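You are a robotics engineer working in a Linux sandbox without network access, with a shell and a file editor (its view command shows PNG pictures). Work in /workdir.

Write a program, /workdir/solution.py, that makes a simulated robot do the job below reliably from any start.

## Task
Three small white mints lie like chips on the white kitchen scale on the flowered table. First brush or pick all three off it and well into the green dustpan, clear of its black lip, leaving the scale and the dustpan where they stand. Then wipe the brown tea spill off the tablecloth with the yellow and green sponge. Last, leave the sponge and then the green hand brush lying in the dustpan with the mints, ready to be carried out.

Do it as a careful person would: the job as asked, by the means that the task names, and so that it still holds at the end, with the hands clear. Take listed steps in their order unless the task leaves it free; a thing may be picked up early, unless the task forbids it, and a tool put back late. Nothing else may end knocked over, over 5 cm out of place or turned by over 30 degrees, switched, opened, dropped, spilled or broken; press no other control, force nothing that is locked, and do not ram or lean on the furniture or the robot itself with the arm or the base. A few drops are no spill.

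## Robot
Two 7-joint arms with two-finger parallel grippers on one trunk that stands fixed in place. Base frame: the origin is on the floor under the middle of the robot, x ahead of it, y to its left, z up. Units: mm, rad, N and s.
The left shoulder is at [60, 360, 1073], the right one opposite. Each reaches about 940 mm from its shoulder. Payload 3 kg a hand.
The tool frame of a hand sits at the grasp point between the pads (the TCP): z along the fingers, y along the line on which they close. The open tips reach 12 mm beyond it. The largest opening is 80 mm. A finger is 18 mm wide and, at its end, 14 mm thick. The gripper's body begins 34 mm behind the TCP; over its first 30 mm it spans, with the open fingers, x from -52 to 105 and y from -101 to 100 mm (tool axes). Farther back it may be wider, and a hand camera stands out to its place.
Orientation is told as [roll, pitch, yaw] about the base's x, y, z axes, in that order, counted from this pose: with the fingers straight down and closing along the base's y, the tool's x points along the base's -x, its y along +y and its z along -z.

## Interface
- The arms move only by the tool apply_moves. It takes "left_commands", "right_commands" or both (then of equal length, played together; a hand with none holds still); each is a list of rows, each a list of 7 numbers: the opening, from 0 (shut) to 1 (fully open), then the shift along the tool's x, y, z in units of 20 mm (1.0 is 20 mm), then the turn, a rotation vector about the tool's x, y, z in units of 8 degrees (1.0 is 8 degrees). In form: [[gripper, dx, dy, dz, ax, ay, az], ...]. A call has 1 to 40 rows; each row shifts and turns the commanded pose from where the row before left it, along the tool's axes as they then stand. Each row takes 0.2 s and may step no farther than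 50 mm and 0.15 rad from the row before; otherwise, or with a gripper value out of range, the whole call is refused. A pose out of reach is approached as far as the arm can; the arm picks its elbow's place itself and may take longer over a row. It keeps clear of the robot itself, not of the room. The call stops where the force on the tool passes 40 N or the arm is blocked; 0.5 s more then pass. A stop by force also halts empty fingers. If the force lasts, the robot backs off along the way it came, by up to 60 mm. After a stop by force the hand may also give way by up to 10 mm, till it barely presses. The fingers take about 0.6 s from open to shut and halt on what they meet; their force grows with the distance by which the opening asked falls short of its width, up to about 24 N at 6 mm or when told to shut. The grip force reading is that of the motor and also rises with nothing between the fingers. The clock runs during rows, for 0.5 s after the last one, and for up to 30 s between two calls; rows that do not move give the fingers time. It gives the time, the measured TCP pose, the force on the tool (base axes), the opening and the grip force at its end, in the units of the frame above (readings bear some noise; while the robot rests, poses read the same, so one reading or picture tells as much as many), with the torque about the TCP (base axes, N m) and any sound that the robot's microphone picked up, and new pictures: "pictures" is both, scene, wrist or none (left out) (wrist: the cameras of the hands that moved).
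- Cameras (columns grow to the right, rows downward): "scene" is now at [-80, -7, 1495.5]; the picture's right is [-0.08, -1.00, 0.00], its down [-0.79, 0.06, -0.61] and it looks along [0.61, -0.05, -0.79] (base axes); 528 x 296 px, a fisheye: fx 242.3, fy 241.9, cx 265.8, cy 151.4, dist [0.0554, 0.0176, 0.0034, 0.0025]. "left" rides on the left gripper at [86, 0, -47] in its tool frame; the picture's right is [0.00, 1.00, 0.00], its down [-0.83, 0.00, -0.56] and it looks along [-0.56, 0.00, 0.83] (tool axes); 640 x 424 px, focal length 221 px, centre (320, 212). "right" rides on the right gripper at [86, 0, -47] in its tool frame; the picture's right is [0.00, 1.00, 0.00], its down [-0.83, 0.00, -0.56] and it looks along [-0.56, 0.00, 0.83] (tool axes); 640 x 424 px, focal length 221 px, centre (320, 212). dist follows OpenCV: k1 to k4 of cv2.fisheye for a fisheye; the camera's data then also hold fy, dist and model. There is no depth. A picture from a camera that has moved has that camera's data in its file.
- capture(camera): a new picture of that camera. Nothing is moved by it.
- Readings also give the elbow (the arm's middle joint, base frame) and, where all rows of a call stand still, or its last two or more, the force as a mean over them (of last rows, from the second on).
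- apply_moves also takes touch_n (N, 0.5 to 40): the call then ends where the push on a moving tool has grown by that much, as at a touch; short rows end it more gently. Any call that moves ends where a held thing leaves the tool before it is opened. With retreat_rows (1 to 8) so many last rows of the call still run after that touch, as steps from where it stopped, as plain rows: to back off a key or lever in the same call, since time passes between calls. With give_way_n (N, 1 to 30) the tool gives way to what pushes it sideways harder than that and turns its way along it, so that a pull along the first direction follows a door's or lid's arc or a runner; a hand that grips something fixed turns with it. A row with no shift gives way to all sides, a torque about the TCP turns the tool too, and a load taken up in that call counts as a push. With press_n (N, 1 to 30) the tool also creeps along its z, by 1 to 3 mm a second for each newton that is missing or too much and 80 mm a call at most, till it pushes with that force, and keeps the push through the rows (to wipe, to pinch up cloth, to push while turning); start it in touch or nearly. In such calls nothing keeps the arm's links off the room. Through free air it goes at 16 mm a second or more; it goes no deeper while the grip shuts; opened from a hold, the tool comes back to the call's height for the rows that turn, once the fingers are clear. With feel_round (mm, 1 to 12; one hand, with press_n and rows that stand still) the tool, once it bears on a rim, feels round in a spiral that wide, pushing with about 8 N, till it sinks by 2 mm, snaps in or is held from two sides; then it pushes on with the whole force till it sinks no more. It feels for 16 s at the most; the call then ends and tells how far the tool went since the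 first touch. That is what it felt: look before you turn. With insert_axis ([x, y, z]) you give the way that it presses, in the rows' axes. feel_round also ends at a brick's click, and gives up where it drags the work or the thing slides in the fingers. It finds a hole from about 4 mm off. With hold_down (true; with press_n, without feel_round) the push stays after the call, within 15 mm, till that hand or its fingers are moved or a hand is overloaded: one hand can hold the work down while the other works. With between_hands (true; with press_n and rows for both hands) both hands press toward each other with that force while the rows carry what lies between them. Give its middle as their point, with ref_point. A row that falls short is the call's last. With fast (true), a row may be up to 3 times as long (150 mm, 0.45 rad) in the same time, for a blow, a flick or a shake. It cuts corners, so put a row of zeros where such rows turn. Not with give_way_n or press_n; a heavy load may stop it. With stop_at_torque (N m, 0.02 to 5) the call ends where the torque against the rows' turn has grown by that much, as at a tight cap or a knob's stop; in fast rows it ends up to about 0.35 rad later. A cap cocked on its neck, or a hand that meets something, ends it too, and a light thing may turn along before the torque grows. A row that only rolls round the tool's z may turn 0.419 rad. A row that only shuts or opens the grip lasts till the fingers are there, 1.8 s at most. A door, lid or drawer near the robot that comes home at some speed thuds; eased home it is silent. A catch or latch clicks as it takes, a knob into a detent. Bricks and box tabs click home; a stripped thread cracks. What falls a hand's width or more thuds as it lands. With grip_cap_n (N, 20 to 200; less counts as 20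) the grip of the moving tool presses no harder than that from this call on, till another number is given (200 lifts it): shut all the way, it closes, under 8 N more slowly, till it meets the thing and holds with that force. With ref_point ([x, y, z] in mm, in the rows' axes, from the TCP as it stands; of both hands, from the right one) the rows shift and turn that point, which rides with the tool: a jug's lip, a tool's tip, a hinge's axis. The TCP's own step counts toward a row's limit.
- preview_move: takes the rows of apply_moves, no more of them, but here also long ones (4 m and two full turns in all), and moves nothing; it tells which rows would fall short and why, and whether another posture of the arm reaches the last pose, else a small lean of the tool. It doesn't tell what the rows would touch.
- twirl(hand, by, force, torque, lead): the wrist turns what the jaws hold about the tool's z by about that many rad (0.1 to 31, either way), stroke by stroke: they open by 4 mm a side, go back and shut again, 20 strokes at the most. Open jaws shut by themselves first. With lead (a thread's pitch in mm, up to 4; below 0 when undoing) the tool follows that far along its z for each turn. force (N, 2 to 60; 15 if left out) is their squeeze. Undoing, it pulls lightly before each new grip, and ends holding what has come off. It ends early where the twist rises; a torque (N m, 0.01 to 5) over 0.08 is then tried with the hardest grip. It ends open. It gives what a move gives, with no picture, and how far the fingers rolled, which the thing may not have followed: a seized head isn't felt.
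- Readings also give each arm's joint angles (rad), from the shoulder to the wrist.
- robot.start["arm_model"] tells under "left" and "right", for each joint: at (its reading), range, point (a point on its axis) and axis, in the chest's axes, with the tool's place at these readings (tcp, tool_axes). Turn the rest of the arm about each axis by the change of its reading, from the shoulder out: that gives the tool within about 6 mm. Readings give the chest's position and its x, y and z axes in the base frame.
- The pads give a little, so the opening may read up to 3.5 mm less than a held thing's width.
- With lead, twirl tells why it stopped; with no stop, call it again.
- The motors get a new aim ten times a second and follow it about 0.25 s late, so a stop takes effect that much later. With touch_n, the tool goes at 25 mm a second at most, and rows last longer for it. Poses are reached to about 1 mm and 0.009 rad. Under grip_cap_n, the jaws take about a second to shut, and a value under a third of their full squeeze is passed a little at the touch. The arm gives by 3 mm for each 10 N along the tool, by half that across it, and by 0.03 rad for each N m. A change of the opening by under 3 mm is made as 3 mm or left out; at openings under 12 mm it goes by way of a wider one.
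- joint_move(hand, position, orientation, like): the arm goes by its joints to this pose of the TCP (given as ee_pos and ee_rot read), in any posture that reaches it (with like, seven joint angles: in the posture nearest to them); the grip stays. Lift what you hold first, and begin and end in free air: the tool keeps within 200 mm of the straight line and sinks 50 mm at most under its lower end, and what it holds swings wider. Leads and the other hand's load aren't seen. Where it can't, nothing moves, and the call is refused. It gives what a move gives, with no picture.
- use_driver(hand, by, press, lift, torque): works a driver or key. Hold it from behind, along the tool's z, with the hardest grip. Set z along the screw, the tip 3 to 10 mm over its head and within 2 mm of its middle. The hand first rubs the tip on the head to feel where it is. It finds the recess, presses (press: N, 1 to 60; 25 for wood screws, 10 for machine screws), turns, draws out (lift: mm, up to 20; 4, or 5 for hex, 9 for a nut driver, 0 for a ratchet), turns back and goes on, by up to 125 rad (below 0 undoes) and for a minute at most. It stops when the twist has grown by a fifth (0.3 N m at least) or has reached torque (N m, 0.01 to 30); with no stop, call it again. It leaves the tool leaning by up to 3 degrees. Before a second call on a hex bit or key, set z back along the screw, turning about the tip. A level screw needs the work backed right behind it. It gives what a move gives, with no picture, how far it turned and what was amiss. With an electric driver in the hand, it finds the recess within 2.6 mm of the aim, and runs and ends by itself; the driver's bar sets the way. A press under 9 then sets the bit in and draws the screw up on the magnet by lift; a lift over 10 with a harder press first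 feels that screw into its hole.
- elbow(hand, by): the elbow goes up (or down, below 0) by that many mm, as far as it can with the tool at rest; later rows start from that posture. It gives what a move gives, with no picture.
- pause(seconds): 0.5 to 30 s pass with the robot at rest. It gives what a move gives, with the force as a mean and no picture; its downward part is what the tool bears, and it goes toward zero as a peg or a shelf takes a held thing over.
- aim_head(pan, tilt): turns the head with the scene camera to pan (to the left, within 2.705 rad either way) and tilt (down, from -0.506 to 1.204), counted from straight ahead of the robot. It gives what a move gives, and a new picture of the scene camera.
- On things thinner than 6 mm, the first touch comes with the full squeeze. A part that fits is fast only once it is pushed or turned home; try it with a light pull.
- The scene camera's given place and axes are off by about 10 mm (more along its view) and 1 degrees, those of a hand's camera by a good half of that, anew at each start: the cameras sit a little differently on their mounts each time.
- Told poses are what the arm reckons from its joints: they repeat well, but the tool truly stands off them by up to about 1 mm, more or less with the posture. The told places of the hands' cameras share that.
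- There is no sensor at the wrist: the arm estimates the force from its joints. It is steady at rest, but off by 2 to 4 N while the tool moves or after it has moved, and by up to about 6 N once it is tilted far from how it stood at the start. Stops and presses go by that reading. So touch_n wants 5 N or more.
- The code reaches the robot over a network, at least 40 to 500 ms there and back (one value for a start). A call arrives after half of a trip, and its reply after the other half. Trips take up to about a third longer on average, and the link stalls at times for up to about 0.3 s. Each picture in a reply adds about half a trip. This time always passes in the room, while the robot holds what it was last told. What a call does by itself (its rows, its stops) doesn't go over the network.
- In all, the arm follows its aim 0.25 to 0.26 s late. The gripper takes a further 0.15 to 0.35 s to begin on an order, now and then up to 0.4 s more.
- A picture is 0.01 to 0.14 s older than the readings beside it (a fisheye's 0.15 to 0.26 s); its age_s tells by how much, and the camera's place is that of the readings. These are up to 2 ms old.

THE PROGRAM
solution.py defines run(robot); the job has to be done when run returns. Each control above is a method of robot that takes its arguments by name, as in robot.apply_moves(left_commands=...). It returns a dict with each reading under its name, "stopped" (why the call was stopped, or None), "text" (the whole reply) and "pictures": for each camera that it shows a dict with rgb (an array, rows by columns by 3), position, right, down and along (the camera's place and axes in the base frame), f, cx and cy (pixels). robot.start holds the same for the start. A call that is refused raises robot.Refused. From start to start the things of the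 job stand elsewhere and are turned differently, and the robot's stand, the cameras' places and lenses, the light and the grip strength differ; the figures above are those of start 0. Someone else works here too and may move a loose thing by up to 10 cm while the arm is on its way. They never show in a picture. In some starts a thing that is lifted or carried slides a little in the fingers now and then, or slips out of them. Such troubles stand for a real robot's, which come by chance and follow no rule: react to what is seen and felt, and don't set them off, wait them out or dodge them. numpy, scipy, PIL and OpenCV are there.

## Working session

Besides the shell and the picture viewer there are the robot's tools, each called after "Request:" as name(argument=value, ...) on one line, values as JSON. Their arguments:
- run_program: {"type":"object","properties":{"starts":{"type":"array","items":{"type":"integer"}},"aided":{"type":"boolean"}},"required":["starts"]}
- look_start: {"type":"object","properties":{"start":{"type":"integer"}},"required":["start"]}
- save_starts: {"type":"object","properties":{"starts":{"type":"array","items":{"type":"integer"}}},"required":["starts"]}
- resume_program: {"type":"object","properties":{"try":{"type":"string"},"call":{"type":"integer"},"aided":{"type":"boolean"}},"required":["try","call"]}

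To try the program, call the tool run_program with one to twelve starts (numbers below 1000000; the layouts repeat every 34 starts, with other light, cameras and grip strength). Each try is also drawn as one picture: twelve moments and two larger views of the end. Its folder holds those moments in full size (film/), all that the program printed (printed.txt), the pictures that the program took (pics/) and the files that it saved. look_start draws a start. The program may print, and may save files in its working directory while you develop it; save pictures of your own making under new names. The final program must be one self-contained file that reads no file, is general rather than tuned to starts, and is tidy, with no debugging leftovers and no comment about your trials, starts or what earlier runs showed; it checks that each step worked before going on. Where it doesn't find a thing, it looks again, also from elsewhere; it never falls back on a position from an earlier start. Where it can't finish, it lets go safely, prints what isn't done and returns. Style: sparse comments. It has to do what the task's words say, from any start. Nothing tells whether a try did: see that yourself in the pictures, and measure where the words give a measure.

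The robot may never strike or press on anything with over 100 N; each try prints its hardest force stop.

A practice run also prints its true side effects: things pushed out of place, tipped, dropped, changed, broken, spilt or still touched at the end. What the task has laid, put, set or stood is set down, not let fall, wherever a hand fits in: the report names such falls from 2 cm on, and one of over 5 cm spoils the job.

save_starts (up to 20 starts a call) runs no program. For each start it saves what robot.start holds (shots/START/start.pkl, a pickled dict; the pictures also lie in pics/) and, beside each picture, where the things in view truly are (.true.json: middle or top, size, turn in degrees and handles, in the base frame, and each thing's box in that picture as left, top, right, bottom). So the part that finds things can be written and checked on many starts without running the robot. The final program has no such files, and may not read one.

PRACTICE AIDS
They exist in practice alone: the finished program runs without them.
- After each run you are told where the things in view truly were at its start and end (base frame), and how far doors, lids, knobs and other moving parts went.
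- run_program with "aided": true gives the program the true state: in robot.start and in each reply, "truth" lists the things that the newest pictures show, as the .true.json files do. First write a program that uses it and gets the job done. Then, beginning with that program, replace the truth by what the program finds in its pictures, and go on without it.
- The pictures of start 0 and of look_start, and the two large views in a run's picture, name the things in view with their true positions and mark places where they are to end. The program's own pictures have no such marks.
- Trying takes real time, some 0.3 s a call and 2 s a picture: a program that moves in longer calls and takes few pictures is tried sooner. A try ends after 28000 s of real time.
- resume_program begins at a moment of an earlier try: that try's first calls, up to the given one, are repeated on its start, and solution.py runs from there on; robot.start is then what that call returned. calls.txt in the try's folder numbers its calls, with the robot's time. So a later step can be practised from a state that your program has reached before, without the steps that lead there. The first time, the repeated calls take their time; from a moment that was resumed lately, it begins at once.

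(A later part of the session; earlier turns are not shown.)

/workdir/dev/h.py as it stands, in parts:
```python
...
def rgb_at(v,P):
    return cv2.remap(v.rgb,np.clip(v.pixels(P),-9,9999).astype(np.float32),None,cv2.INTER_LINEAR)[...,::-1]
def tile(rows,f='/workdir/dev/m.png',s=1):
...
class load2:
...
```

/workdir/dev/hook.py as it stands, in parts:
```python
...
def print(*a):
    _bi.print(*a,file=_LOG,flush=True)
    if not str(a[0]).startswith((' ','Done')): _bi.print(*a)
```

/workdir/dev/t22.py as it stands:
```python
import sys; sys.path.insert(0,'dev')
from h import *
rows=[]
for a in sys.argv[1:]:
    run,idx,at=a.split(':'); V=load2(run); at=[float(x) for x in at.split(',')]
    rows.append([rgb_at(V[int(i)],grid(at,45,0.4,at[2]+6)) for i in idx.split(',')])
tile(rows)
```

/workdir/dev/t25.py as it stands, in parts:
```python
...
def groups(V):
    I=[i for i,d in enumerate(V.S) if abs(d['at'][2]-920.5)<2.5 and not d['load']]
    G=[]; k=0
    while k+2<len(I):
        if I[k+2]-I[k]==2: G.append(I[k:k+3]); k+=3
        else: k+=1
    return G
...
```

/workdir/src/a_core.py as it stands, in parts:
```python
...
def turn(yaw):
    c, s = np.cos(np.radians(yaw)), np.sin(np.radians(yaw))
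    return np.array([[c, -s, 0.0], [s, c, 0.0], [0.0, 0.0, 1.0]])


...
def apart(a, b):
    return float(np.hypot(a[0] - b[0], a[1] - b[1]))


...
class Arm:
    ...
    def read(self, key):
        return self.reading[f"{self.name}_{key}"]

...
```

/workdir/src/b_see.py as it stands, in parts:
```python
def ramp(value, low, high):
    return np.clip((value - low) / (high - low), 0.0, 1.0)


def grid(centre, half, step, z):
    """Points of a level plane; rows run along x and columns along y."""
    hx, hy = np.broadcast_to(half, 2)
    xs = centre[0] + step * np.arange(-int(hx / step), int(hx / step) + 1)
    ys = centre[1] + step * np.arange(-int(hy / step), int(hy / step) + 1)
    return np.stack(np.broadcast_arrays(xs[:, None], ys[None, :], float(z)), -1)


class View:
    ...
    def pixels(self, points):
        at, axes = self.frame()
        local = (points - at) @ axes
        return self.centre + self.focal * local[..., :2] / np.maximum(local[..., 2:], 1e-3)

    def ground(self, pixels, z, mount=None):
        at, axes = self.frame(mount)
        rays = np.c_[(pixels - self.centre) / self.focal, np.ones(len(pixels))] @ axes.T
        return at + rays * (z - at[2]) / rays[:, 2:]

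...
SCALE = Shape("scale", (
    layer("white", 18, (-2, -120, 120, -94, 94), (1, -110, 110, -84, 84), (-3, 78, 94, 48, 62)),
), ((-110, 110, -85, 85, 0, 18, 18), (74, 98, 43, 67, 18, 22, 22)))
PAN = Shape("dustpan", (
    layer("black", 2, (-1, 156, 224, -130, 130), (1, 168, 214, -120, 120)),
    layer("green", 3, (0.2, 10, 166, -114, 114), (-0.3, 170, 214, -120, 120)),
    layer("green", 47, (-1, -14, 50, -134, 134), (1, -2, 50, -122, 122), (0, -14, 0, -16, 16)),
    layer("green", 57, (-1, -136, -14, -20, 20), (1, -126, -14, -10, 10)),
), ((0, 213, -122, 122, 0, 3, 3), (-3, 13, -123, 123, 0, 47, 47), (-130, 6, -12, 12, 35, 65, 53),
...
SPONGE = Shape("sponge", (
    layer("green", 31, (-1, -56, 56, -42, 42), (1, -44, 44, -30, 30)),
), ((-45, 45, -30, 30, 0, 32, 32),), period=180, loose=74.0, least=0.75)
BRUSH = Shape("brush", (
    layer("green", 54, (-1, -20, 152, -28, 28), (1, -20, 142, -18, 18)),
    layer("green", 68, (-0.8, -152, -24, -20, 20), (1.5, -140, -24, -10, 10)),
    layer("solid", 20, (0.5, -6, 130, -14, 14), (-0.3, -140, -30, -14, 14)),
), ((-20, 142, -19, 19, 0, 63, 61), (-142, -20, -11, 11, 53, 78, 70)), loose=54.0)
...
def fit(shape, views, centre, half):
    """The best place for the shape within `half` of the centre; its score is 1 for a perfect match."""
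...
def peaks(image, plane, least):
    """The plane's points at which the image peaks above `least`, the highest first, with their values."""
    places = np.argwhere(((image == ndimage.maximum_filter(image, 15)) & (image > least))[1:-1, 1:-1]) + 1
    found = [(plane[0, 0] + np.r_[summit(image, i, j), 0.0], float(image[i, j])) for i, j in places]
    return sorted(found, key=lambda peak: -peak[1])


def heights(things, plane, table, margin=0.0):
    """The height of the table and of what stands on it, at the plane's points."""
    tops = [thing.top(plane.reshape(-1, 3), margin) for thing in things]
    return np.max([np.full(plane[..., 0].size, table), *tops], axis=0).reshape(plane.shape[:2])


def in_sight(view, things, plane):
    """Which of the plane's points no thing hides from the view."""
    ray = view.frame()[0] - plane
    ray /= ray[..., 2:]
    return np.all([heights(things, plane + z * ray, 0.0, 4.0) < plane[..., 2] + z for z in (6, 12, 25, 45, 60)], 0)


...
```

Request:
run_program(starts=[43,52,53,78,79,80,81,82], aided=true)

```text
start 43: the program ran to its end; ended at 474 s after 208 calls; force stops 0; side effects: sponge was laid on the spill, not wiped over it; mint was let fall 3 cm into its place; picture: runs/019_start43/film.png
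truly, at the start (base frame, mm): mint middle [606.0, -193.0, 771.0], turned 121.0 degrees; dustpan middle [600.0, 142.0, 782.0], turned 90.0 degrees; mint middle [678.0, -237.0, 771.0], turned 122.0 degrees; mint middle [539.0, -245.0, 771.0], turned -158.0 degrees; sponge middle [521.0, -106.0, 766.0]; hand brush middle [800.0, 10.0, 789.0], turned 90.0 degrees; marker pen middle [850.0, 190.0, 759.0], turned 102.0 degrees; kitchen scale middle [620.0, -260.0, 759.0], turned 90.0 degrees; tied handle middle [822.0, 415.0, 836.0]; finished bucket middle [820.0, 415.0, 825.0], turned 160.0 degrees; long loose string middle [976.0, 106.0, 766.0]; long loose string middle [987.0, 124.0, 762.0]; kitchen scale tare button middle [706.0, -205.0, 769.0], slid to -0.0 (shut 0.0, open 2.0); long loose string middle [978.0, 28.0, 760.0]; long loose string middle [991.0, 240.0, 759.0]; long loose string middle [1005.0, 26.0, 765.0]
truly, at the end (base frame, mm): mint middle [527.0, 132.0, 756.0], turned 148.0 degrees; dustpan middle [600.0, 142.0, 782.0], turned 90.0 degrees; mint middle [612.0, -62.0, 756.0], turned 144.0 degrees; mint middle [539.0, -245.0, 771.0], turned -158.0 degrees; sponge middle [521.0, -106.0, 766.0]; hand brush middle [800.0, 10.0, 789.0], turned 90.0 degrees
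truly, parts that move: kitchen scale tare button slides from 0 (shut) to 2 (open) mm: -0 at the start, -0 to -0 on the way, -0 at the end
INJECT mint 8 13
Setback: the mint slipped out
Stopped, as a mint cannot be found or reached. Not done: putting the mints in the dustpan; wiping up the tea; leaving the sponge in the dustpan; leaving the brush in the dustpan.

start 52: the program ran to its end; ended at 444 s after 206 calls; force stops 0; side effects: sponge was laid on the spill, not wiped over it; picture: runs/019_start52/film.png
truly, at the start (base frame, mm): mint middle [565.0, -309.0, 771.0], turned 69.0 degrees; dustpan middle [550.0, 142.0, 782.0], turned 90.0 degrees; mint middle [610.0, -257.0, 771.0], turned -39.0 degrees; mint middle [570.0, -270.0, 771.0], turned 12.0 degrees; sponge middle [516.0, -104.0, 766.0]; hand brush middle [750.0, 10.0, 789.0], turned 90.0 degrees; kitchen scale middle [570.0, -260.0, 759.0], turned 90.0 degrees; kitchen scale tare button middle [656.0, -205.0, 769.0], slid to -0.0 (shut 0.0, open 2.0); marker pen middle [800.0, 190.0, 759.0], turned 102.0 degrees; tied handle middle [772.0, 415.0, 836.0]
truly, at the end (base frame, mm): mint middle [565.0, -309.0, 771.0], turned 69.0 degrees; dustpan middle [550.0, 142.0, 782.0], turned 90.0 degrees; mint middle [548.0, 12.0, 753.0], turned -15.0 degrees; mint middle [570.0, -270.0, 771.0], turned 12.0 degrees; sponge middle [516.0, -104.0, 766.0]; hand brush middle [750.0, 10.0, 789.0], turned 90.0 degrees
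truly, parts that move: kitchen scale tare button slides from 0 (shut) to 2 (open) mm: -0 at the start, -0 to -0 on the way, -0 at the end
INJECT mint 0 7
Setback: the mint slipped out
Setback: the fingers missed the mint
Stopped, as a mint cannot be found or reached. Not done: putting the mints in the dustpan; wiping up the tea; leaving the sponge in the dustpan; leaving the brush in the dustpan.

start 53: the program ran to its end; ended at 520 s after 232 calls; force stops 0; side effects: sponge was laid on the spill, not wiped over it; mint was let fall 3 cm into its place; picture: runs/019_start53/film.png
truly, at the start (base frame, mm): mint middle [625.0, -271.0, 771.0], turned -154.0 degrees; dustpan middle [550.0, 192.0, 782.0], turned 90.0 degrees; mint middle [559.0, -140.0, 771.0], turned -173.0 degrees; mint middle [547.0, -204.0, 771.0], turned 120.0 degrees; sponge middle [450.0, -33.0, 766.0]; hand brush middle [725.0, 116.0, 789.0], turned -89.0 degrees; kitchen scale middle [570.0, -210.0, 759.0], turned 90.0 degrees; kitchen scale tare button middle [656.0, -155.0, 769.0], slid to -0.0 (shut 0.0, open 2.0); plastic bag middle [784.0, -415.0, 760.0]; single paper bucket middle [853.0, -191.0, 824.0], turned 101.0 degrees; paper bucket middle [748.0, -600.0, 840.0], turned 90.0 degrees; paper bucket middle [748.0, -600.0, 832.0], turned 30.0 degrees; paper bucket middle [748.0, -600.0, 824.0], turned 105.0 degrees; packing sleeve middle [748.0, -600.0, 845.0]; marker pen middle [800.0, 240.0, 759.0], turned 102.0 degrees; tied handle middle [772.0, 465.0, 836.0]
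truly, at the end (base frame, mm): dustpan middle [550.0, 192.0, 782.0], turned 90.0 degrees; mint middle [499.0, -205.0, 771.0], turned -176.0 degrees; mint middle [475.0, 16.0, 753.0], turned 150.0 degrees; sponge middle [450.0, -33.0, 766.0]; hand brush middle [725.0, 116.0, 789.0], turned -89.0 degrees
truly, parts that move: kitchen scale tare button slides from 0 (shut) to 2 (open) mm: -0 at the start, -0 to -0 on the way, -0 at the end
Setback: the mint is no longer there
INJECT mint 0 7
Setback: the mint slipped out
Setback: a mint lies where the hands cannot get at it
Setback: a mint lies where the hands cannot get at it
Setback: a mint lies where the hands cannot get at it
Setback: a mint lies where the hands cannot get at it
Stopped, as a mint cannot be found or reached. Not done: putting the mints in the dustpan; wiping up the tea; leaving the sponge in the dustpan; leaving the brush in the dustpan.

start 78: the program ran to its end; ended at 427 s after 207 calls; force stops 0; side effects: sponge was laid on the spill, not wiped over it; mint was let fall 3 cm into its place; picture: runs/019_start78/film.png
truly, at the start (base frame, mm): mint middle [556.0, -140.0, 771.0], turned 169.0 degrees; dustpan middle [500.0, 192.0, 782.0], turned 90.0 degrees; mint middle [509.0, -136.0, 771.0], turned -121.0 degrees; mint middle [564.0, -287.0, 771.0], turned 60.0 degrees; sponge middle [420.0, -30.0, 766.0]; hand brush middle [700.0, 60.0, 789.0], turned 90.0 degrees; single paper bucket middle [803.0, -191.0, 824.0], turned 101.0 degrees; kitchen scale tare button middle [606.0, -155.0, 769.0], slid to -0.0 (shut 0.0, open 2.0); kitchen scale middle [520.0, -210.0, 759.0], turned 90.0 degrees; tied handle middle [722.0, 465.0, 836.0]; marker pen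 middle [750.0, 240.0, 759.0], turned 102.0 degrees; plastic bag middle [734.0, -415.0, 760.0]; finished bucket middle [720.0, 465.0, 825.0], turned 160.0 degrees; paper bucket middle [698.0, -600.0, 840.0], turned 90.0 degrees; paper bucket middle [698.0, -600.0, 832.0], turned 30.0 degrees; paper bucket middle [698.0, -600.0, 824.0], turned 105.0 degrees
truly, at the end (base frame, mm): mint middle [421.0, 24.0, 756.0], turned -145.0 degrees; dustpan middle [500.0, 192.0, 782.0], turned 90.0 degrees; mint middle [425.0, 182.0, 756.0], turned -70.0 degrees; mint middle [564.0, -286.0, 771.0], turned 60.0 degrees; sponge middle [420.0, -30.0, 766.0]; hand brush middle [700.0, 60.0, 789.0], turned 90.0 degrees; paper bucket middle [698.0, -600.0, 840.0], turned 90.0 degrees; paper bucket middle [698.0, -600.0, 832.0], turned 30.0 degrees; paper bucket middle [698.0, -600.0, 824.0], turned 105.0 degrees; packing sleeve middle [698.0, -600.0, 845.0]; tied handle middle [722.0, 465.0, 836.0]
truly, parts that move: kitchen scale tare button slides from 0 (shut) to 2 (open) mm: -0 at the start, -0 to -0 on the way, -0 at the end
INJECT mint 0 7
Setback: the mint slipped out
Stopped, as a mint cannot be found or reached. Not done: putting the mints in the dustpan; wiping up the tea; leaving the sponge in the dustpan; leaving the brush in the dustpan.

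start 79: the program ran to its end; ended at 547 s after 234 calls; force stops 1, the hardest at 40 N; side effects: none; picture: runs/019_start79/film.png
truly, at the start (base frame, mm): mint middle [537.0, -103.0, 771.0], turned 87.0 degrees; dustpan middle [600.0, 242.0, 782.0], turned 90.0 degrees; mint middle [621.0, -217.0, 771.0], turned 173.0 degrees; mint middle [616.0, -154.0, 771.0], turned 28.0 degrees; sponge middle [543.0, 4.0, 766.0]; hand brush middle [800.0, 110.0, 789.0], turned 90.0 degrees; kitchen scale middle [620.0, -160.0, 759.0], turned 90.0 degrees; kitchen scale tare button middle [706.0, -105.0, 769.0], slid to -0.0 (shut 0.0, open 2.0); single paper bucket middle [903.0, -141.0, 824.0], turned 101.0 degrees; plastic bag middle [834.0, -365.0, 760.0]; marker pen middle [850.0, 290.0, 759.0], turned 102.0 degrees; paper bucket middle [798.0, -550.0, 840.0], turned 90.0 degrees
truly, at the end (base frame, mm): mint middle [534.0, 241.0, 756.0], turned 107.0 degrees; dustpan middle [603.0, 243.0, 782.0], turned 90.0 degrees; mint middle [521.0, 287.0, 757.0], turned 169.0 degrees; mint middle [508.0, 263.0, 757.0], turned 143.0 degrees; sponge middle [657.0, 322.0, 770.0]; hand brush middle [567.0, 274.0, 792.0], turned -14.0 degrees
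truly, parts that move: kitchen scale tare button slides from 0 (shut) to 2 (open) mm: -0 at the start, -0 to -0 on the way, -0 at the end
INJECT mint 4 8
Setback: the mint slipped out
Setback: the mint slipped out
Setback: the fingers missed the mint
INJECT mint 2 7
Setback: the mint slipped out

start 80: the program ran to its end; ended at 402 s after 210 calls; force stops 1, the hardest at 40 N; side effects: none; picture: runs/019_start80/film.png
truly, at the start (base frame, mm): mint middle [557.0, -202.0, 771.0], turned -140.0 degrees; dustpan middle [550.0, 192.0, 782.0], turned 90.0 degrees; mint middle [475.0, -284.0, 771.0], turned -68.0 degrees; mint middle [607.0, -212.0, 771.0], turned -73.0 degrees; sponge middle [505.0, -60.0, 766.0]; hand brush middle [730.0, 194.0, 789.0], turned -85.0 degrees; kitchen scale middle [570.0, -210.0, 759.0], turned 90.0 degrees; kitchen scale tare button middle [656.0, -155.0, 769.0], slid to -0.0 (shut 0.0, open 2.0); single paper bucket middle [853.0, -191.0, 824.0], turned 101.0 degrees; plastic bag middle [784.0, -415.0, 760.0]; paper bucket middle [748.0, -600.0, 840.0], turned 90.0 degrees; marker pen middle [800.0, 240.0, 759.0], turned 102.0 degrees; paper bucket middle [748.0, -600.0, 832.0], turned 30.0 degrees; paper bucket middle [748.0, -600.0, 824.0], turned 105.0 degrees; packing sleeve middle [748.0, -600.0, 845.0]; tied handle middle [772.0, 465.0, 836.0]
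truly, at the end (base frame, mm): mint middle [477.0, 181.0, 756.0], turned -103.0 degrees; dustpan middle [550.0, 192.0, 782.0], turned 90.0 degrees; mint middle [472.0, 245.0, 757.0], turned -53.0 degrees; sponge middle [608.0, 269.0, 770.0]; hand brush middle [519.0, 223.0, 792.0], turned -14.0 degrees
truly, parts that move: kitchen scale tare button slides from 0 (shut) to 2 (open) mm: -0 at the start, -0 to -0 on the way, -0 at the end
INJECT mint 2 10
Setback: the mint slipped out
INJECT mint 0 7
Setback: the mint slipped out

start 81: the program ran to its end; ended at 413 s after 190 calls; force stops 0; side effects: sponge was laid on the spill, not wiped over it; picture: runs/019_start81/film.png
truly, at the start (base frame, mm): mint middle [530.0, -201.0, 771.0], turned -131.0 degrees; dustpan middle [550.0, 192.0, 782.0], turned 90.0 degrees; mint middle [543.0, -286.0, 771.0], turned -69.0 degrees; mint middle [545.0, -136.0, 771.0], turned 50.0 degrees; sponge middle [532.0, -51.0, 766.0]; hand brush middle [733.0, 121.0, 789.0], turned -86.0 degrees; kitchen scale middle [570.0, -210.0, 759.0], turned 90.0 degrees; kitchen scale tare button middle [656.0, -155.0, 769.0], slid to -0.0 (shut 0.0, open 2.0); single paper bucket middle [853.0, -191.0, 824.0], turned 101.0 degrees; plastic bag middle [784.0, -415.0, 760.0]; marker pen middle [800.0, 240.0, 759.0], turned 102.0 degrees; paper bucket middle [748.0, -600.0, 840.0], turned 90.0 degrees; paper bucket middle [748.0, -600.0, 832.0], turned 30.0 degrees; paper bucket middle [748.0, -600.0, 824.0], turned 105.0 degrees; packing sleeve middle [748.0, -600.0, 845.0]; tied handle middle [772.0, 465.0, 836.0]
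truly, at the end (base frame, mm): mint middle [530.0, -201.0, 771.0], turned -131.0 degrees; dustpan middle [550.0, 192.0, 782.0], turned 90.0 degrees; mint middle [543.0, -286.0, 771.0], turned -69.0 degrees; mint middle [494.0, -49.0, 756.0], turned 71.0 degrees; sponge middle [532.0, -51.0, 766.0]; hand brush middle [733.0, 121.0, 789.0], turned -86.0 degrees
truly, parts that move: kitchen scale tare button slides from 0 (shut) to 2 (open) mm: -0 at the start, -0 to -0 on the way, -0 at the end
INJECT mint 4 9
Setback: the mint slipped out
Stopped, as a mint cannot be found or reached. Not done: putting the mints in the dustpan; wiping up the tea; leaving the sponge in the dustpan; leaving the brush in the dustpan.

start 82: the program ran to its end; ended at 465 s after 215 calls; force stops 0; side effects: none; picture: runs/019_start82/film.png
truly, at the start (base frame, mm): mint middle [478.0, -145.0, 771.0], turned -93.0 degrees; dustpan middle [550.0, 192.0, 782.0], turned 90.0 degrees; mint middle [499.0, -288.0, 771.0], turned 147.0 degrees; mint middle [501.0, -260.0, 771.0], turned -2.0 degrees; sponge middle [446.0, -32.0, 766.0]; hand brush middle [750.0, 60.0, 789.0], turned 90.0 degrees; kitchen scale middle [570.0, -210.0, 759.0], turned 90.0 degrees; kitchen scale tare button middle [656.0, -155.0, 769.0], slid to -0.0 (shut 0.0, open 2.0); plastic bag middle [784.0, -415.0, 760.0]; paper bucket middle [748.0, -600.0, 840.0], turned 90.0 degrees; paper bucket middle [748.0, -600.0, 832.0], turned 30.0 degrees; single paper bucket middle [853.0, -191.0, 824.0], turned 101.0 degrees; paper bucket middle [748.0, -600.0, 824.0], turned 105.0 degrees; packing sleeve middle [748.0, -600.0, 845.0]; marker pen middle [800.0, 240.0, 759.0], turned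 102.0 degrees; tied handle middle [772.0, 465.0, 836.0]
truly, at the end (base frame, mm): mint middle [477.0, 181.0, 756.0], turned -88.0 degrees; dustpan middle [550.0, 192.0, 782.0], turned 90.0 degrees; mint middle [471.0, 246.0, 757.0], turned 165.0 degrees; mint middle [461.0, 209.0, 757.0], turned 76.0 degrees; sponge middle [608.0, 271.0, 770.0]; hand brush middle [518.0, 224.0, 792.0], turned -14.0 degrees
truly, parts that move: kitchen scale tare button slides from 0 (shut) to 2 (open) mm: -0 at the start, -0 to -0 on the way, -0 at the end
Setback: the mint is no longer there
INJECT mint 2 7
Setback: the mint slipped out
INJECT mint 0 7
Setback: the mint slipped out
```

```bash
cd /workdir && cat > dev/t28.py <<'E'
# crops of views that show a given place: run:x,y,z
import sys; sys.path.insert(0,'dev')
from h import *
rows=[]
for a in sys.argv[1:]:
    run,at=a.split(':'); V=load2(run); at=np.array([float(x) for x in at.split(',')])
    I=[i for i,d in enumerate(V.S) if any(t['name']=='mint' and apart(t['centre'],at)<3 for t in d['truth'] or [])]
    r=[]
    for i in I:
        v=V[i]; p=v.pixels(at)
        if 20<p[0]<620 and 20<p[1]<270 and v.hand.at[2]>900:
            im=rgb_at(v,grid(at,32,0.4,at[2])).copy(); cv2.putText(im,str(i),(2,12),0,.45,(0,255,255),1); r.append(im)
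        if len(r)==8: break
    rows.append(r)
tile(rows)
E
python dev/t28.py 019_start43:612,-62,756 019_start52:548,12,753 019_start53:475,16,753 019_start78:421,24,756 019_start81:494,-49,756; grep -n -B3 -A6 "STOP" runs/019_start79/log.txt | cut -c1-220 | grep -v look | grep -B4 -A4 -i "40\|force" | head -70
```

```text
39- * mint_gone False [0.0s]
40-    66.6 r 10 rows {'touch_n': 8.0} -> (536 -102 792.6) yaw 73 pitch -0 gap 35.9 gf 0.1 F [0.9, 1.3, 1.4] elb 1313 [2s]
41:    69.6 r 11 rows {'touch_n': 6.0} -> (536 -102 780.2) yaw 73 pitch 0 gap 35.9 gf 0.1 F [-1.2, 1.0, 1.2] STOP stopped in row 11 (right hand): the force on the tool changed by as much as was asked; the [3s]
42-    72.5 r 1 rows {'grip_cap_n': 20.0} -> (536 -102 780.3) yaw 73 pitch 0 gap 10.8 gf 16.3 F [-0.7, 1.2, 0.9] elb 1305 [5s]
43- * choose right ('(526 233 768.7) yaw 95 pitch 0', 'room 5.4 slack 46') [0.3s]
44-    74.3 r 3 rows  -> (536 -102 785.8) yaw 73 pitch -0 gap 10.8 gf 16.0 F [-0.5, 1.3, -0.2] elb 1308 [2s]
45-    76.5 r 4 rows  -> (535 -76 786.2) yaw 75 pitch 0 gap 10.8 gf 15.4 F [-0.5, 1.1, -0.2] elb 1304 [2s]
--
--
100- * mint_gone False [0.0s]
101-   187.6 r 10 rows {'touch_n': 8.0} -> (531 241 776.8) yaw 89 pitch -0 gap 35.9 gf 0.0 F [-1.0, 1.3, 1.1] elb 1142 [2s]
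102-   190.7 r 11 rows {'touch_n': 6.0} -> (531 243 765.6) yaw 89 pitch -0 gap 36.2 gf 0.7 F [-1.5, 1.3, 3.0] elb 1132 [3s]
103:   192.2 r 1 rows {'grip_cap_n': 20.0} -> (531 242 765.5) yaw 89 pitch -0 gap 15.4 gf 0.0 F [-1.1, 1.0, 1.1] STOP stopped in row 1 (right hand): the force on the tool passed its limit at 40 N (the reading [2s]
104-   193.6 r 1 rows {'grip_cap_n': 20.0} -> (531 242 765.6) yaw 89 pitch -0 gap 36.2 gf 0.6 F [-1.1, 0.9, 0.3] elb 1132 [2s]
105-Setback: the fingers missed the mint
106-   195.4 r 5 rows  -> (531 242 805.4) yaw 89 pitch -0 gap 36.2 gf 0.1 F [0.0, -0.2, 0.6] elb 1158 [2s]
107-   201.7 r 27 rows  -> (348 -499 1080.1) yaw 0 pitch -0 gap 36.2 gf 0.0 F [-0.6, 1.7, 0.6] elb 1358 [5s]
108-   205.0 l 12 rows  -> (593 270 920.9) yaw 26 pitch 24 gap 79.9 gf 0.0 F [0.6, 0.0, -1.1] elb 1299 [3s]
--
219-   401.8 l 9 rows  -> (672 82 848.4) yaw 15 pitch 0 gap 41.6 gf 6.3 F [-0.9, -0.4, -1.9] elb 1242 [9s]
220-   403.7 l 5 rows  -> (672 83 797.6) yaw 15 pitch 0 gap 41.6 gf 6.0 F [-1.0, 0.4, 0.0] elb 1215 [6s]
221-   405.4 l 4 rows {'touch_n': 8.0} -> (671 83 791.2) yaw 15 pitch 1 gap 41.6 gf 6.2 F [-0.4, 1.0, 1.8] elb 1211 [5s]
222:   409.9 l 17 rows {'touch_n': 6.0} -> (672 83 774.4) yaw 15 pitch 0 gap 42.1 gf 6.9 F [-1.6, -0.6, 1.8] STOP stopped in row 17 (left hand): the force on the tool changed by as much as was asked; the  [16s]
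223-   411.3 l 3 rows  -> (672 84 772.4) yaw 15 pitch 0 gap 42.1 gf 7.4 F [-1.9, -1.7, 4.0] elb 1201 [4s]
224-   415.0 l 14 rows  -> (701 -22 770.7) yaw 15 pitch 0 gap 42.1 gf 6.8 F [-2.2, 3.5, 5.2] elb 1139 [10s]
225-   418.6 l 13 rows  -> (670 79 771.3) yaw 15 pitch 0 gap 42.1 gf 6.8 F [2.0, -5.4, 4.8] elb 1202 [14s]
226-   422.1 l 13 rows  -> (700 -21 770.6) yaw 15 pitch 0 gap 42.1 gf 7.1 F [-2.6, 5.1, 4.7] elb 1139 [12s]
--
--
243-   453.7 l 4 rows  -> (650 270 799.6) yaw -186 pitch 3 gap 41.6 gf 6.1 F [0.8, -1.1, -1.8] elb 1212 [7s]
244-   455.6 l 5 rows  -> (656 322 799.2) yaw -194 pitch -0 gap 41.6 gf 6.4 F [0.8, -2.4, -2.6] elb 1204 [9s]
245-   457.1 l 3 rows  -> (656 322 796.5) yaw -194 pitch 1 gap 41.6 gf 5.9 F [-1.1, 2.7, -1.3] elb 1203 [7s]
246:   461.3 l 19 rows {'touch_n': 8.0} -> (657 322 779.2) yaw -194 pitch 1 gap 41.9 gf 7.1 F [1.0, -0.3, 2.4] STOP stopped in row 17 (left hand): the force on the tool changed by as much as was asked; the  [18s]
247-   462.8 l 1 rows {'grip_cap_n': 20.0} -> (656 322 778.1) yaw -194 pitch 1 gap 74.0 gf 0.0 F [0.4, -0.4, -0.6] elb 1194 [7s]
248-   465.1 l 7 rows  -> (656 322 837.5) yaw -194 pitch 1 gap 74.0 gf 0.1 F [0.3, 1.6, -2.4] elb 1227 [5s]
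249-   466.6 l 3 rows  -> (656 322 860.1) yaw -194 pitch 1 gap 74.0 gf 0.0 F [0.5, -0.9, -4.2] elb 1239 [1s]
250-   468.9 l 7 rows  -> (638 309 931.2) yaw -166 pitch -10 gap 74.0 gf 0.1 F [-0.4, -0.5, -1.5] elb 1272 [2s]
--
--
277-   514.2 l 4 rows  -> (760 171 863.9) yaw -112 pitch -0 gap 36.2 gf 26.9 F [2.1, -1.6, -3.1] elb 1173 [3s]
278-   517.9 l 14 rows  -> (602 267 864.5) yaw -194 pitch 0 gap 36.2 gf 27.2 F [0.5, -1.4, -4.2] elb 1227 [7s]
279-   519.6 l 4 rows  -> (602 266 822.8) yaw -195 pitch -1 gap 36.2 gf 26.9 F [1.1, 0.5, -1.5] elb 1210 [2s]
280:   523.6 l 19 rows {'touch_n': 8.0} -> (602 266 807.5) yaw -194 pitch -0 gap 36.2 gf 27.1 F [-0.3, -0.5, -3.1] STOP stopped in row 16 (left hand): the force on the tool changed by as much as was asked; the  [7s]
281-   525.1 l 1 rows {'grip_cap_n': 20.0} -> (602 266 807.5) yaw -194 pitch -0 gap 54.0 gf 0.1 F [-0.3, -0.5, -1.9] elb 1200 [3s]
282-   527.3 l 7 rows  -> (602 266 867.6) yaw -194 pitch -0 gap 54.0 gf 0.0 F [1.2, 1.0, -3.8] elb 1231 [2s]
283-   529.6 l 7 rows  -> (637 309 929.9) yaw -166 pitch -10 gap 54.0 gf 0.0 F [-0.8, -0.4, -3.4] elb 1244 [3s]
285-   533.8 l 14 rows  -> (598 339 930.1) yaw -86 pitch -10 gap 54.0 gf 0.1 F [0.9, -1.5, -2.3] elb 1310 [3s]
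```

View /workdir/dev/m.png

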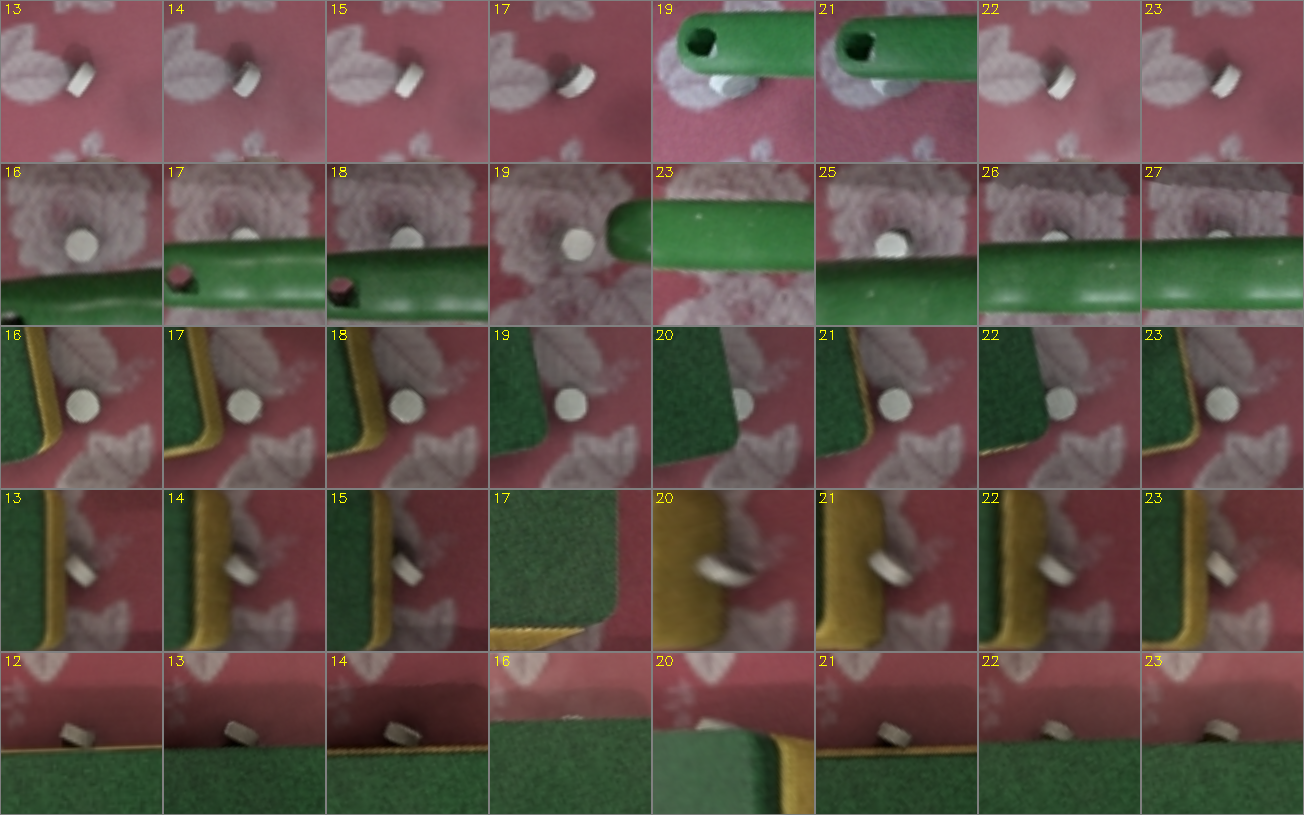

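```bash
cd /workdir && for f in runs/0{08,09,10,11,12,15,19}*/log.txt; do grep -n "slipped out" $f | while IFS=: read n rest; do if ! sed -n "$((n-8)),${n}p" $f | grep -q INJECT; then echo "== $f:$n"; sed -n "$((n-4)),$((n-1))p" $f | cut -c1-130; sed -n "$n,$((n+12))p" $f | grep look | head -2 | sed 's/, (.\(dustpa\|sponge\|hand b\)[^)]*)//g' | cut -c1-200; fi; done; done; cat dev/exp_slip.py | head -70; grep -il "slip\|lost" runs/01[67]*/printed.txt runs/01[67]*/log.txt
```

```text
== runs/009_start11/log.txt:80
   130.7 r 5 rows  -> (621 -215 840.2) yaw 60 pitch -0 gap 10.3 gf 17.1 F [-1.1, -0.4, 0.4] elb 1320 [3s]
   136.7 r 24 rows  -> (523 287 840.8) yaw 59 pitch 0 gap 10.0 gf 16.6 F [0.0, -2.3, 0.2] elb 1121 [8s]
   138.1 r 4 rows  -> (522 285 798.1) yaw 59 pitch 0 gap 0.0 gf 15.2 F [-2.6, -1.3, -1.5] STOP stopped in row 3 (right hand): the 
   139.8 r 5 rows  -> (522 286 798.1) yaw 59 pitch 0 gap 0.0 gf 14.9 F [-2.5, -1.3, -1.5] elb 1099 [1s]
  look 14 [('mint', [533.0, 232.0, 756.0], 111.0, 0), ('mint', [522.0, 284.0, 757.0], 175.0, 0), ('mint', [510.0, 262.0, 757.0], 133.0, 0)]
  look 15 [('mint', [533.0, 232.0, 756.0], 111.0, 0), ('mint', [522.0, 284.0, 757.0], 175.0, 0), ('mint', [510.0, 262.0, 757.0], 133.0, 0)]
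== runs/019_start79/log.txt:83
   143.0 r 5 rows  -> (526 233 814.7) yaw 95 pitch 0 gap 10.8 gf 17.6 F [0.7, 1.5, 0.4] elb 1177 [2s]
   144.7 r 4 rows  -> (526 233 782.7) yaw 95 pitch -0 gap 10.8 gf 17.4 F [-0.1, -0.9, 1.9] elb 1156 [2s]
   146.6 r 12 rows {'touch_n': 6.0} -> (526 233 775.2) yaw 95 pitch 0 gap 4.6 gf 0.0 F [0.5, -0.1, 1.7] STOP stopped in row 6 (rig
   148.5 r 5 rows  -> (526 233 775.1) yaw 95 pitch 0 gap 0.0 gf 13.1 F [0.3, -0.4, 1.7] elb 1152 [2s]
  look 16 [('mint', [532.0, 241.0, 756.0], 107.0, 0)]
  look 17 [('mint', [532.0, 241.0, 756.0], 107.0, 0), ('mint', [616.0, -154.0, 771.0], 28.0, 0)]

def run(robot):
    import pickle
    arm=Arm(robot,'right'); left=Arm(robot,'left')
    left.move(Pose(np.array([350.,500,1080]),0.))
    D=[]
    def truth():
        return robot.capture(camera='right')['truth']
    def crop():
        r=robot.capture(camera='right'); p=r['pictures']['right']; cx,cy=int(p['cx']),int(p['cy'])
        return dict(img=p['rgb'][cy+30:cy+125,cx-45:cx+45].copy(),gap=arm.gap,gf=arm.read('grip_force'),t=arm.reading['time'],rel=[(arm.pose.local(np.array(t['centre'])),t.get('tilt')) for t in r['truth'] if t['name']=='mint'])
    arm.move(Pose(np.array([560.,-220,950]),0.,20.))
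    T=truth(); S=np.array([t for t in T if t['name']=='kitchen scale'][0]['centre'])
    rng=np.random.default_rng(int(abs(robot.start['left_ee_pos'][0])*10))
    def mints(T): return [np.array(t['centre']) for t in T if t['name']=='mint' and abs(t['centre'][2]-771)<1.5 and abs(t['centre'][0]-S[0])<104 and abs(t['centre'][1]-S[1])<80]
    M=mints(T)
    for cyc in range(18):
        M=[m for m in M if all(o is m or apart(m,o)>42 for o in M) and apart(m,S+(86,55,0))>45]
        if not M: break
        m=M[rng.integers(len(M))]
        cap=[20.,30.,200.][cyc%3]; pitch,along=[(0,0),(0,4),(25,-5)][(cyc//3)%3]
        yaw=float(rng.uniform(20,90))
        tips = Pose(np.zeros(3), yaw, pitch).world(np.array([(x, 0.0, TIP) for x in (along, -9.0, 9.0)]))
        g=Pose(np.array([m[0],m[1],768.])-np.r_[tips[0, :2], tips[:, 2].min()],yaw,pitch)
        arm.opening=36.
        arm.move(g.raised(40),g.raised(12)); arm.move(g,step=1.5,touch_n=6.)
        z0=arm.pose.at[2]-g.at[2]; g=arm.pose
        arm.grip(0.,cap)
        if arm.gap>14: arm.grip(0.,cap)
        d=dict(cap=cap,pitch=pitch,along=along,z0=z0,ph=[('grip',crop())])
        for ph in ['lift','trans']+list(rng.permutation(['still','yaw','vert','trans2'])):
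            p=arm.pose; c=Pose(np.array([S[0]-30,S[1]-np.sign(g.at[1]-S[1])*40,g.at[2]+10]),p.yaw,pitch)
            if ph=='lift': s=arm.move(g.raised(10))
            elif ph=='trans': s=arm.move(c,step=24.)
            elif ph=='trans2': s=arm.move(replace(p,at=p.at+(0,np.sign(S[1]-p.at[1])*100,0)),p,step=24.)
            elif ph=='still': s=arm.send([arm.still]*13)
            elif ph=='yaw': s=arm.move(replace(p,yaw=p.yaw+34),p)
            elif ph=='vert': s=arm.move(p.raised(20),p,p.raised(20),p,step=24.)
            if s or arm.gap<2.5:
                d['slip']=ph; break
            d['ph'].append((ph,crop()))
        else: arm.move(arm.pose.level(g.at[2]+10),g.raised(10),step=24.); arm.move(g.raised(2),step=2.)
        arm.grip(30.); arm.move(arm.pose.raised(40),Pose(np.array([S[0]+20,S[1],900]),30.,10.))
        D.append(d); pickle.dump(D,open('exp.pkl','wb'))
        M=mints(truth())grep: runs/01[67]*/log.txt: No such file or directory
```

```bash
cd /workdir && cat > dev/t29.py <<'E'
# on-edge mint filter variants
import sys,glob,warnings; sys.path.insert(0,'dev'); warnings.simplefilter('ignore')
from h import *
from t25 import groups
from multiprocessing import Pool
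def rc(view, plane, ri, ro, hi=0.2):
    light = view.read("light", plane); c=[]
    for angle in range(0, 360, 30):
        way = turn(angle)[1::-1, 0]
        inner, outer = (cv2.warpAffine(light, np.c_[np.eye(2), radius * way], light.shape[::-1], borderValue=np.nan) for radius in (ri, ro))
        c.append(np.clip(inner - outer, -0.08, hi))
    return np.sort(np.nan_to_num(c), axis=0)
VAR=[(4.5,8,6,7,0.15,.2),(1.5,9,9,5,0.15,.2),(1.5,9,9,3,-0.2,.2),(1.5,9,11,3,-0.2,.2),(1.5,9,9,3,-0.2,.4),(2.5,9,9,3,-0.2,.3)]
def one(run):
    V=load2(run[5:]); out=[]
    th=[fit(s,V[:8],np.array([650,0,750.]),(280,460)) for s in (SCALE,PAN,SPONGE,BRUSH)]
    for g in groups(V)[:24]:
        vs=[V[i] for i in g]; M={(tuple(t['centre']),t['tilt']) for v in vs for t in v.truth if t['name']=='mint'}
        c=np.mean([v.ground(v.centre[None]+(0,-25),750.)[0] for v in vs],0)
        p0=grid(c,135.,1.,756.); here=heights([t.base for t in th],p0,750.)<751
        S=[in_sight(v,th,p0) for v in vs]
        for k,(ri,ro,z,bl,l0,hi) in enumerate(VAR):
            p=grid(c,135.,1.,750.+z)
            sc=[]
            for v,s in zip(vs,S):
                pure=ramp(np.abs(v.read('red',p)),0.09,0.04)*ramp(v.read('blue',p),-0.16,-0.1)*ramp(v.read('light',p),l0,l0+0.2)
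                sc.append(rc(v,p,ri,ro,hi)[:4].mean(0)/hi*cv2.blur(np.nan_to_num(pure),(bl,bl))*s)
            a=np.sort(sc,0)[-2]*here
            for m,tilt in M:
                i,j=np.rint(np.array(m)-p[0,0])[:2].astype(int)
                if m[2]<758 and 5<min(i,j) and max(i,j)<265 and here[i,j]: out.append((k,'edge' if 60<tilt<120 else 'flat',run[5:],g[0],m[:2],float(a[i-4:i+5,j-4:j+5].max())))
            last=None
            for at,s in peaks(a,p,0.3):
                if all(apart(at,m)>9 for m,_ in M) and (last is None or apart(at,last)>8): out.append((k,'false',run[5:],g[0],tuple(at[:2].round().tolist()),s)); last=at
    return out
if __name__=='__main__':
    with Pool(2) as p: A=sum(p.map(one,sorted(glob.glob('runs/01[349]*')),1),[])
    pickle.dump(A,open('dev/edge.pkl','wb'))
    for k,v in enumerate(VAR):
        print(v)
        for kind in ('edge','flat'):
            D={}
            for a in A:
                if a[0]==k and a[1]==kind: D.setdefault((a[2],a[4]),[]).append(round(a[5],2))
            print(' ',kind,{f'{r[0][4:]}':sorted(x)[::-1][:4] for r,x in D.items()} if kind=='edge' else sorted(max(x) for x in D.values()))
        F=sorted([a for a in A if a[0]==k and a[1]=='false'],key=lambda a:-a[5]); print('  false',[sum(a[5]>t for a in F) for t in (.3,.5,.6,.7,.8)],[(a[2][4:],a[3],a[4],round(a[5],2)) for a in F[:6]])
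E
time python dev/t29.py
```

```text
(4.5, 8, 6, 7, 0.15, 0.2)
  edge {'start11': [1.0, 0.19], 'start39': [0.82], 'start43': [0.97, 0.84, 0.4, 0.34], 'start78': [0.64, 0.61, 0.54, 0.47], 'start81': [0.0, -0.0, -0.0, -0.0]}
  flat [-0.0, -0.0, 1.0, 1.0, 1.0, 1.0, 1.0, 1.0, 1.0, 1.0, 1.0, 1.0, 1.0, 1.0, 1.0, 1.0, 1.0, 1.0, 1.0]
  false [30, 1, 1, 1, 1] [('start82', 20, (469.0, 29.0), 1.0), ('start39', 39, (766.0, 191.0), 0.48), ('start0', 83, (852.0, 202.0), 0.44), ('start52', 64, (817.0, 137.0), 0.41), ('start13', 34, (802.0, 252.0), 0.4), ('start78', 28, (766.0, 188.0), 0.4)]
(1.5, 9, 9, 5, 0.15, 0.2)
  edge {'start11': [1.0, 1.0], 'start39': [1.0], 'start43': [1.0, 1.0, 0.97, 0.97], 'start78': [1.0, 1.0, 0.99, 0.99], 'start81': [0.69, 0.69, 0.34, 0.0]}
  flat [0.0, -0.0, 1.0, 1.0, 1.0, 1.0, 1.0, 1.0, 1.0, 1.0, 1.0, 1.0, 1.0, 1.0, 1.0, 1.0, 1.0, 1.0, 1.0]
  false [107, 40, 19, 3, 1] [('start82', 20, (468.0, 30.0), 1.0), ('start52', 67, (609.0, -48.0), 0.73), ('start43', 43, (853.0, 202.0), 0.72), ('start52', 64, (816.0, 137.0), 0.69), ('start0', 83, (853.0, 204.0), 0.69), ('start78', 28, (764.0, 188.0), 0.69)]
(1.5, 9, 9, 3, -0.2, 0.2)
  edge {'start11': [1.0, 1.0], 'start39': [1.0], 'start43': [1.0, 1.0, 1.0, 1.0], 'start78': [1.0, 1.0, 1.0, 1.0], 'start81': [0.96, 0.96, 0.83, 0.3]}
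  flat [0.0, -0.0, 1.0, 1.0, 1.0, 1.0, 1.0, 1.0, 1.0, 1.0, 1.0, 1.0, 1.0, 1.0, 1.0, 1.0, 1.0, 1.0, 1.0]
  false [164, 58, 33, 8, 4] [('start82', 20, (468.0, 30.0), 1.0), ('start52', 67, (610.0, -48.0), 0.97), ('start0', 83, (844.0, 234.0), 0.87), ('start13', 68, (792.0, 272.0), 0.8), ('start43', 31, (739.0, 92.0), 0.75), ('start81', 27, (604.0, -6.0), 0.74)]
(1.5, 9, 11, 3, -0.2, 0.2)
  edge {'start11': [1.0, 1.0], 'start39': [1.0], 'start43': [1.0, 1.0, 1.0, 1.0], 'start78': [1.0, 1.0, 1.0, 1.0], 'start81': [1.0, 0.96, 0.83, 0.41]}
  flat [0.0, -0.0, 1.0, 1.0, 1.0, 1.0, 1.0, 1.0, 1.0, 1.0, 1.0, 1.0, 1.0, 1.0, 1.0, 1.0, 1.0, 1.0, 1.0]
  false [163, 59, 29, 8, 3] [('start82', 20, (468.0, 31.0), 1.0), ('start52', 67, (610.0, -50.0), 0.94), ('start0', 83, (843.0, 235.0), 0.89), ('start13', 68, (791.0, 274.0), 0.77), ('start13', 38, (795.0, 281.0), 0.75), ('start43', 31, (739.0, 91.0), 0.74)]
(1.5, 9, 9, 3, -0.2, 0.4)
  edge {'start11': [1.0, 1.0], 'start39': [1.0], 'start43': [1.0, 1.0, 0.99, 0.97], 'start78': [1.0, 1.0, 1.0, 1.0], 'start81': [0.77, 0.73, 0.68, 0.21]}
  flat [0.0, -0.0, 0.96, 0.98, 1.0, 1.0, 1.0, 1.0, 1.0, 1.0, 1.0, 1.0, 1.0, 1.0, 1.0, 1.0, 1.0, 1.0, 1.0]
  false [59, 8, 4, 2, 2] [('start82', 20, (469.0, 29.0), 1.0), ('start52', 67, (609.0, -48.0), 0.97), ('start81', 27, (604.0, -6.0), 0.67), ('start13', 51, (794.0, 281.0), 0.62), ('start0', 83, (845.0, 230.0), 0.57), ('start13', 47, (793.0, 285.0), 0.55)]
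(2.5, 9, 9, 3, -0.2, 0.3)
  edge {'start11': [1.0, 1.0], 'start39': [1.0], 'start43': [1.0, 1.0, 1.0, 1.0], 'start78': [1.0, 1.0, 1.0, 1.0], 'start81': [0.7, 0.7, 0.64, 0.13]}
  flat [0.0, -0.0, 1.0, 1.0, 1.0, 1.0, 1.0, 1.0, 1.0, 1.0, 1.0, 1.0, 1.0, 1.0, 1.0, 1.0, 1.0, 1.0, 1.0]
  false [80, 7, 2, 2, 2] [('start82', 20, (468.0, 31.0), 1.0), ('start52', 67, (609.0, -48.0), 0.97), ('start39', 39, (764.0, 191.0), 0.58), ('start13', 51, (794.0, 279.0), 0.54), ('start43', 31, (739.0, 91.0), 0.53), ('start52', 64, (816.0, 137.0), 0.51)]
real	1m41.157s
user	3m4.629s
sys	0m7.058s
```

```bash
cd /workdir && python dev/t22.py 019_start82:20,21,22:468,30,753 019_start52:67,68,69:609,-48,753 019_start81:27,28,29:604,-6,753; grep -n "look 2[012]" runs/019_start82/log.txt | cut -c1-300
```

```text
100:  look 20 []
102:  look 21 []
104:  look 22 []
```

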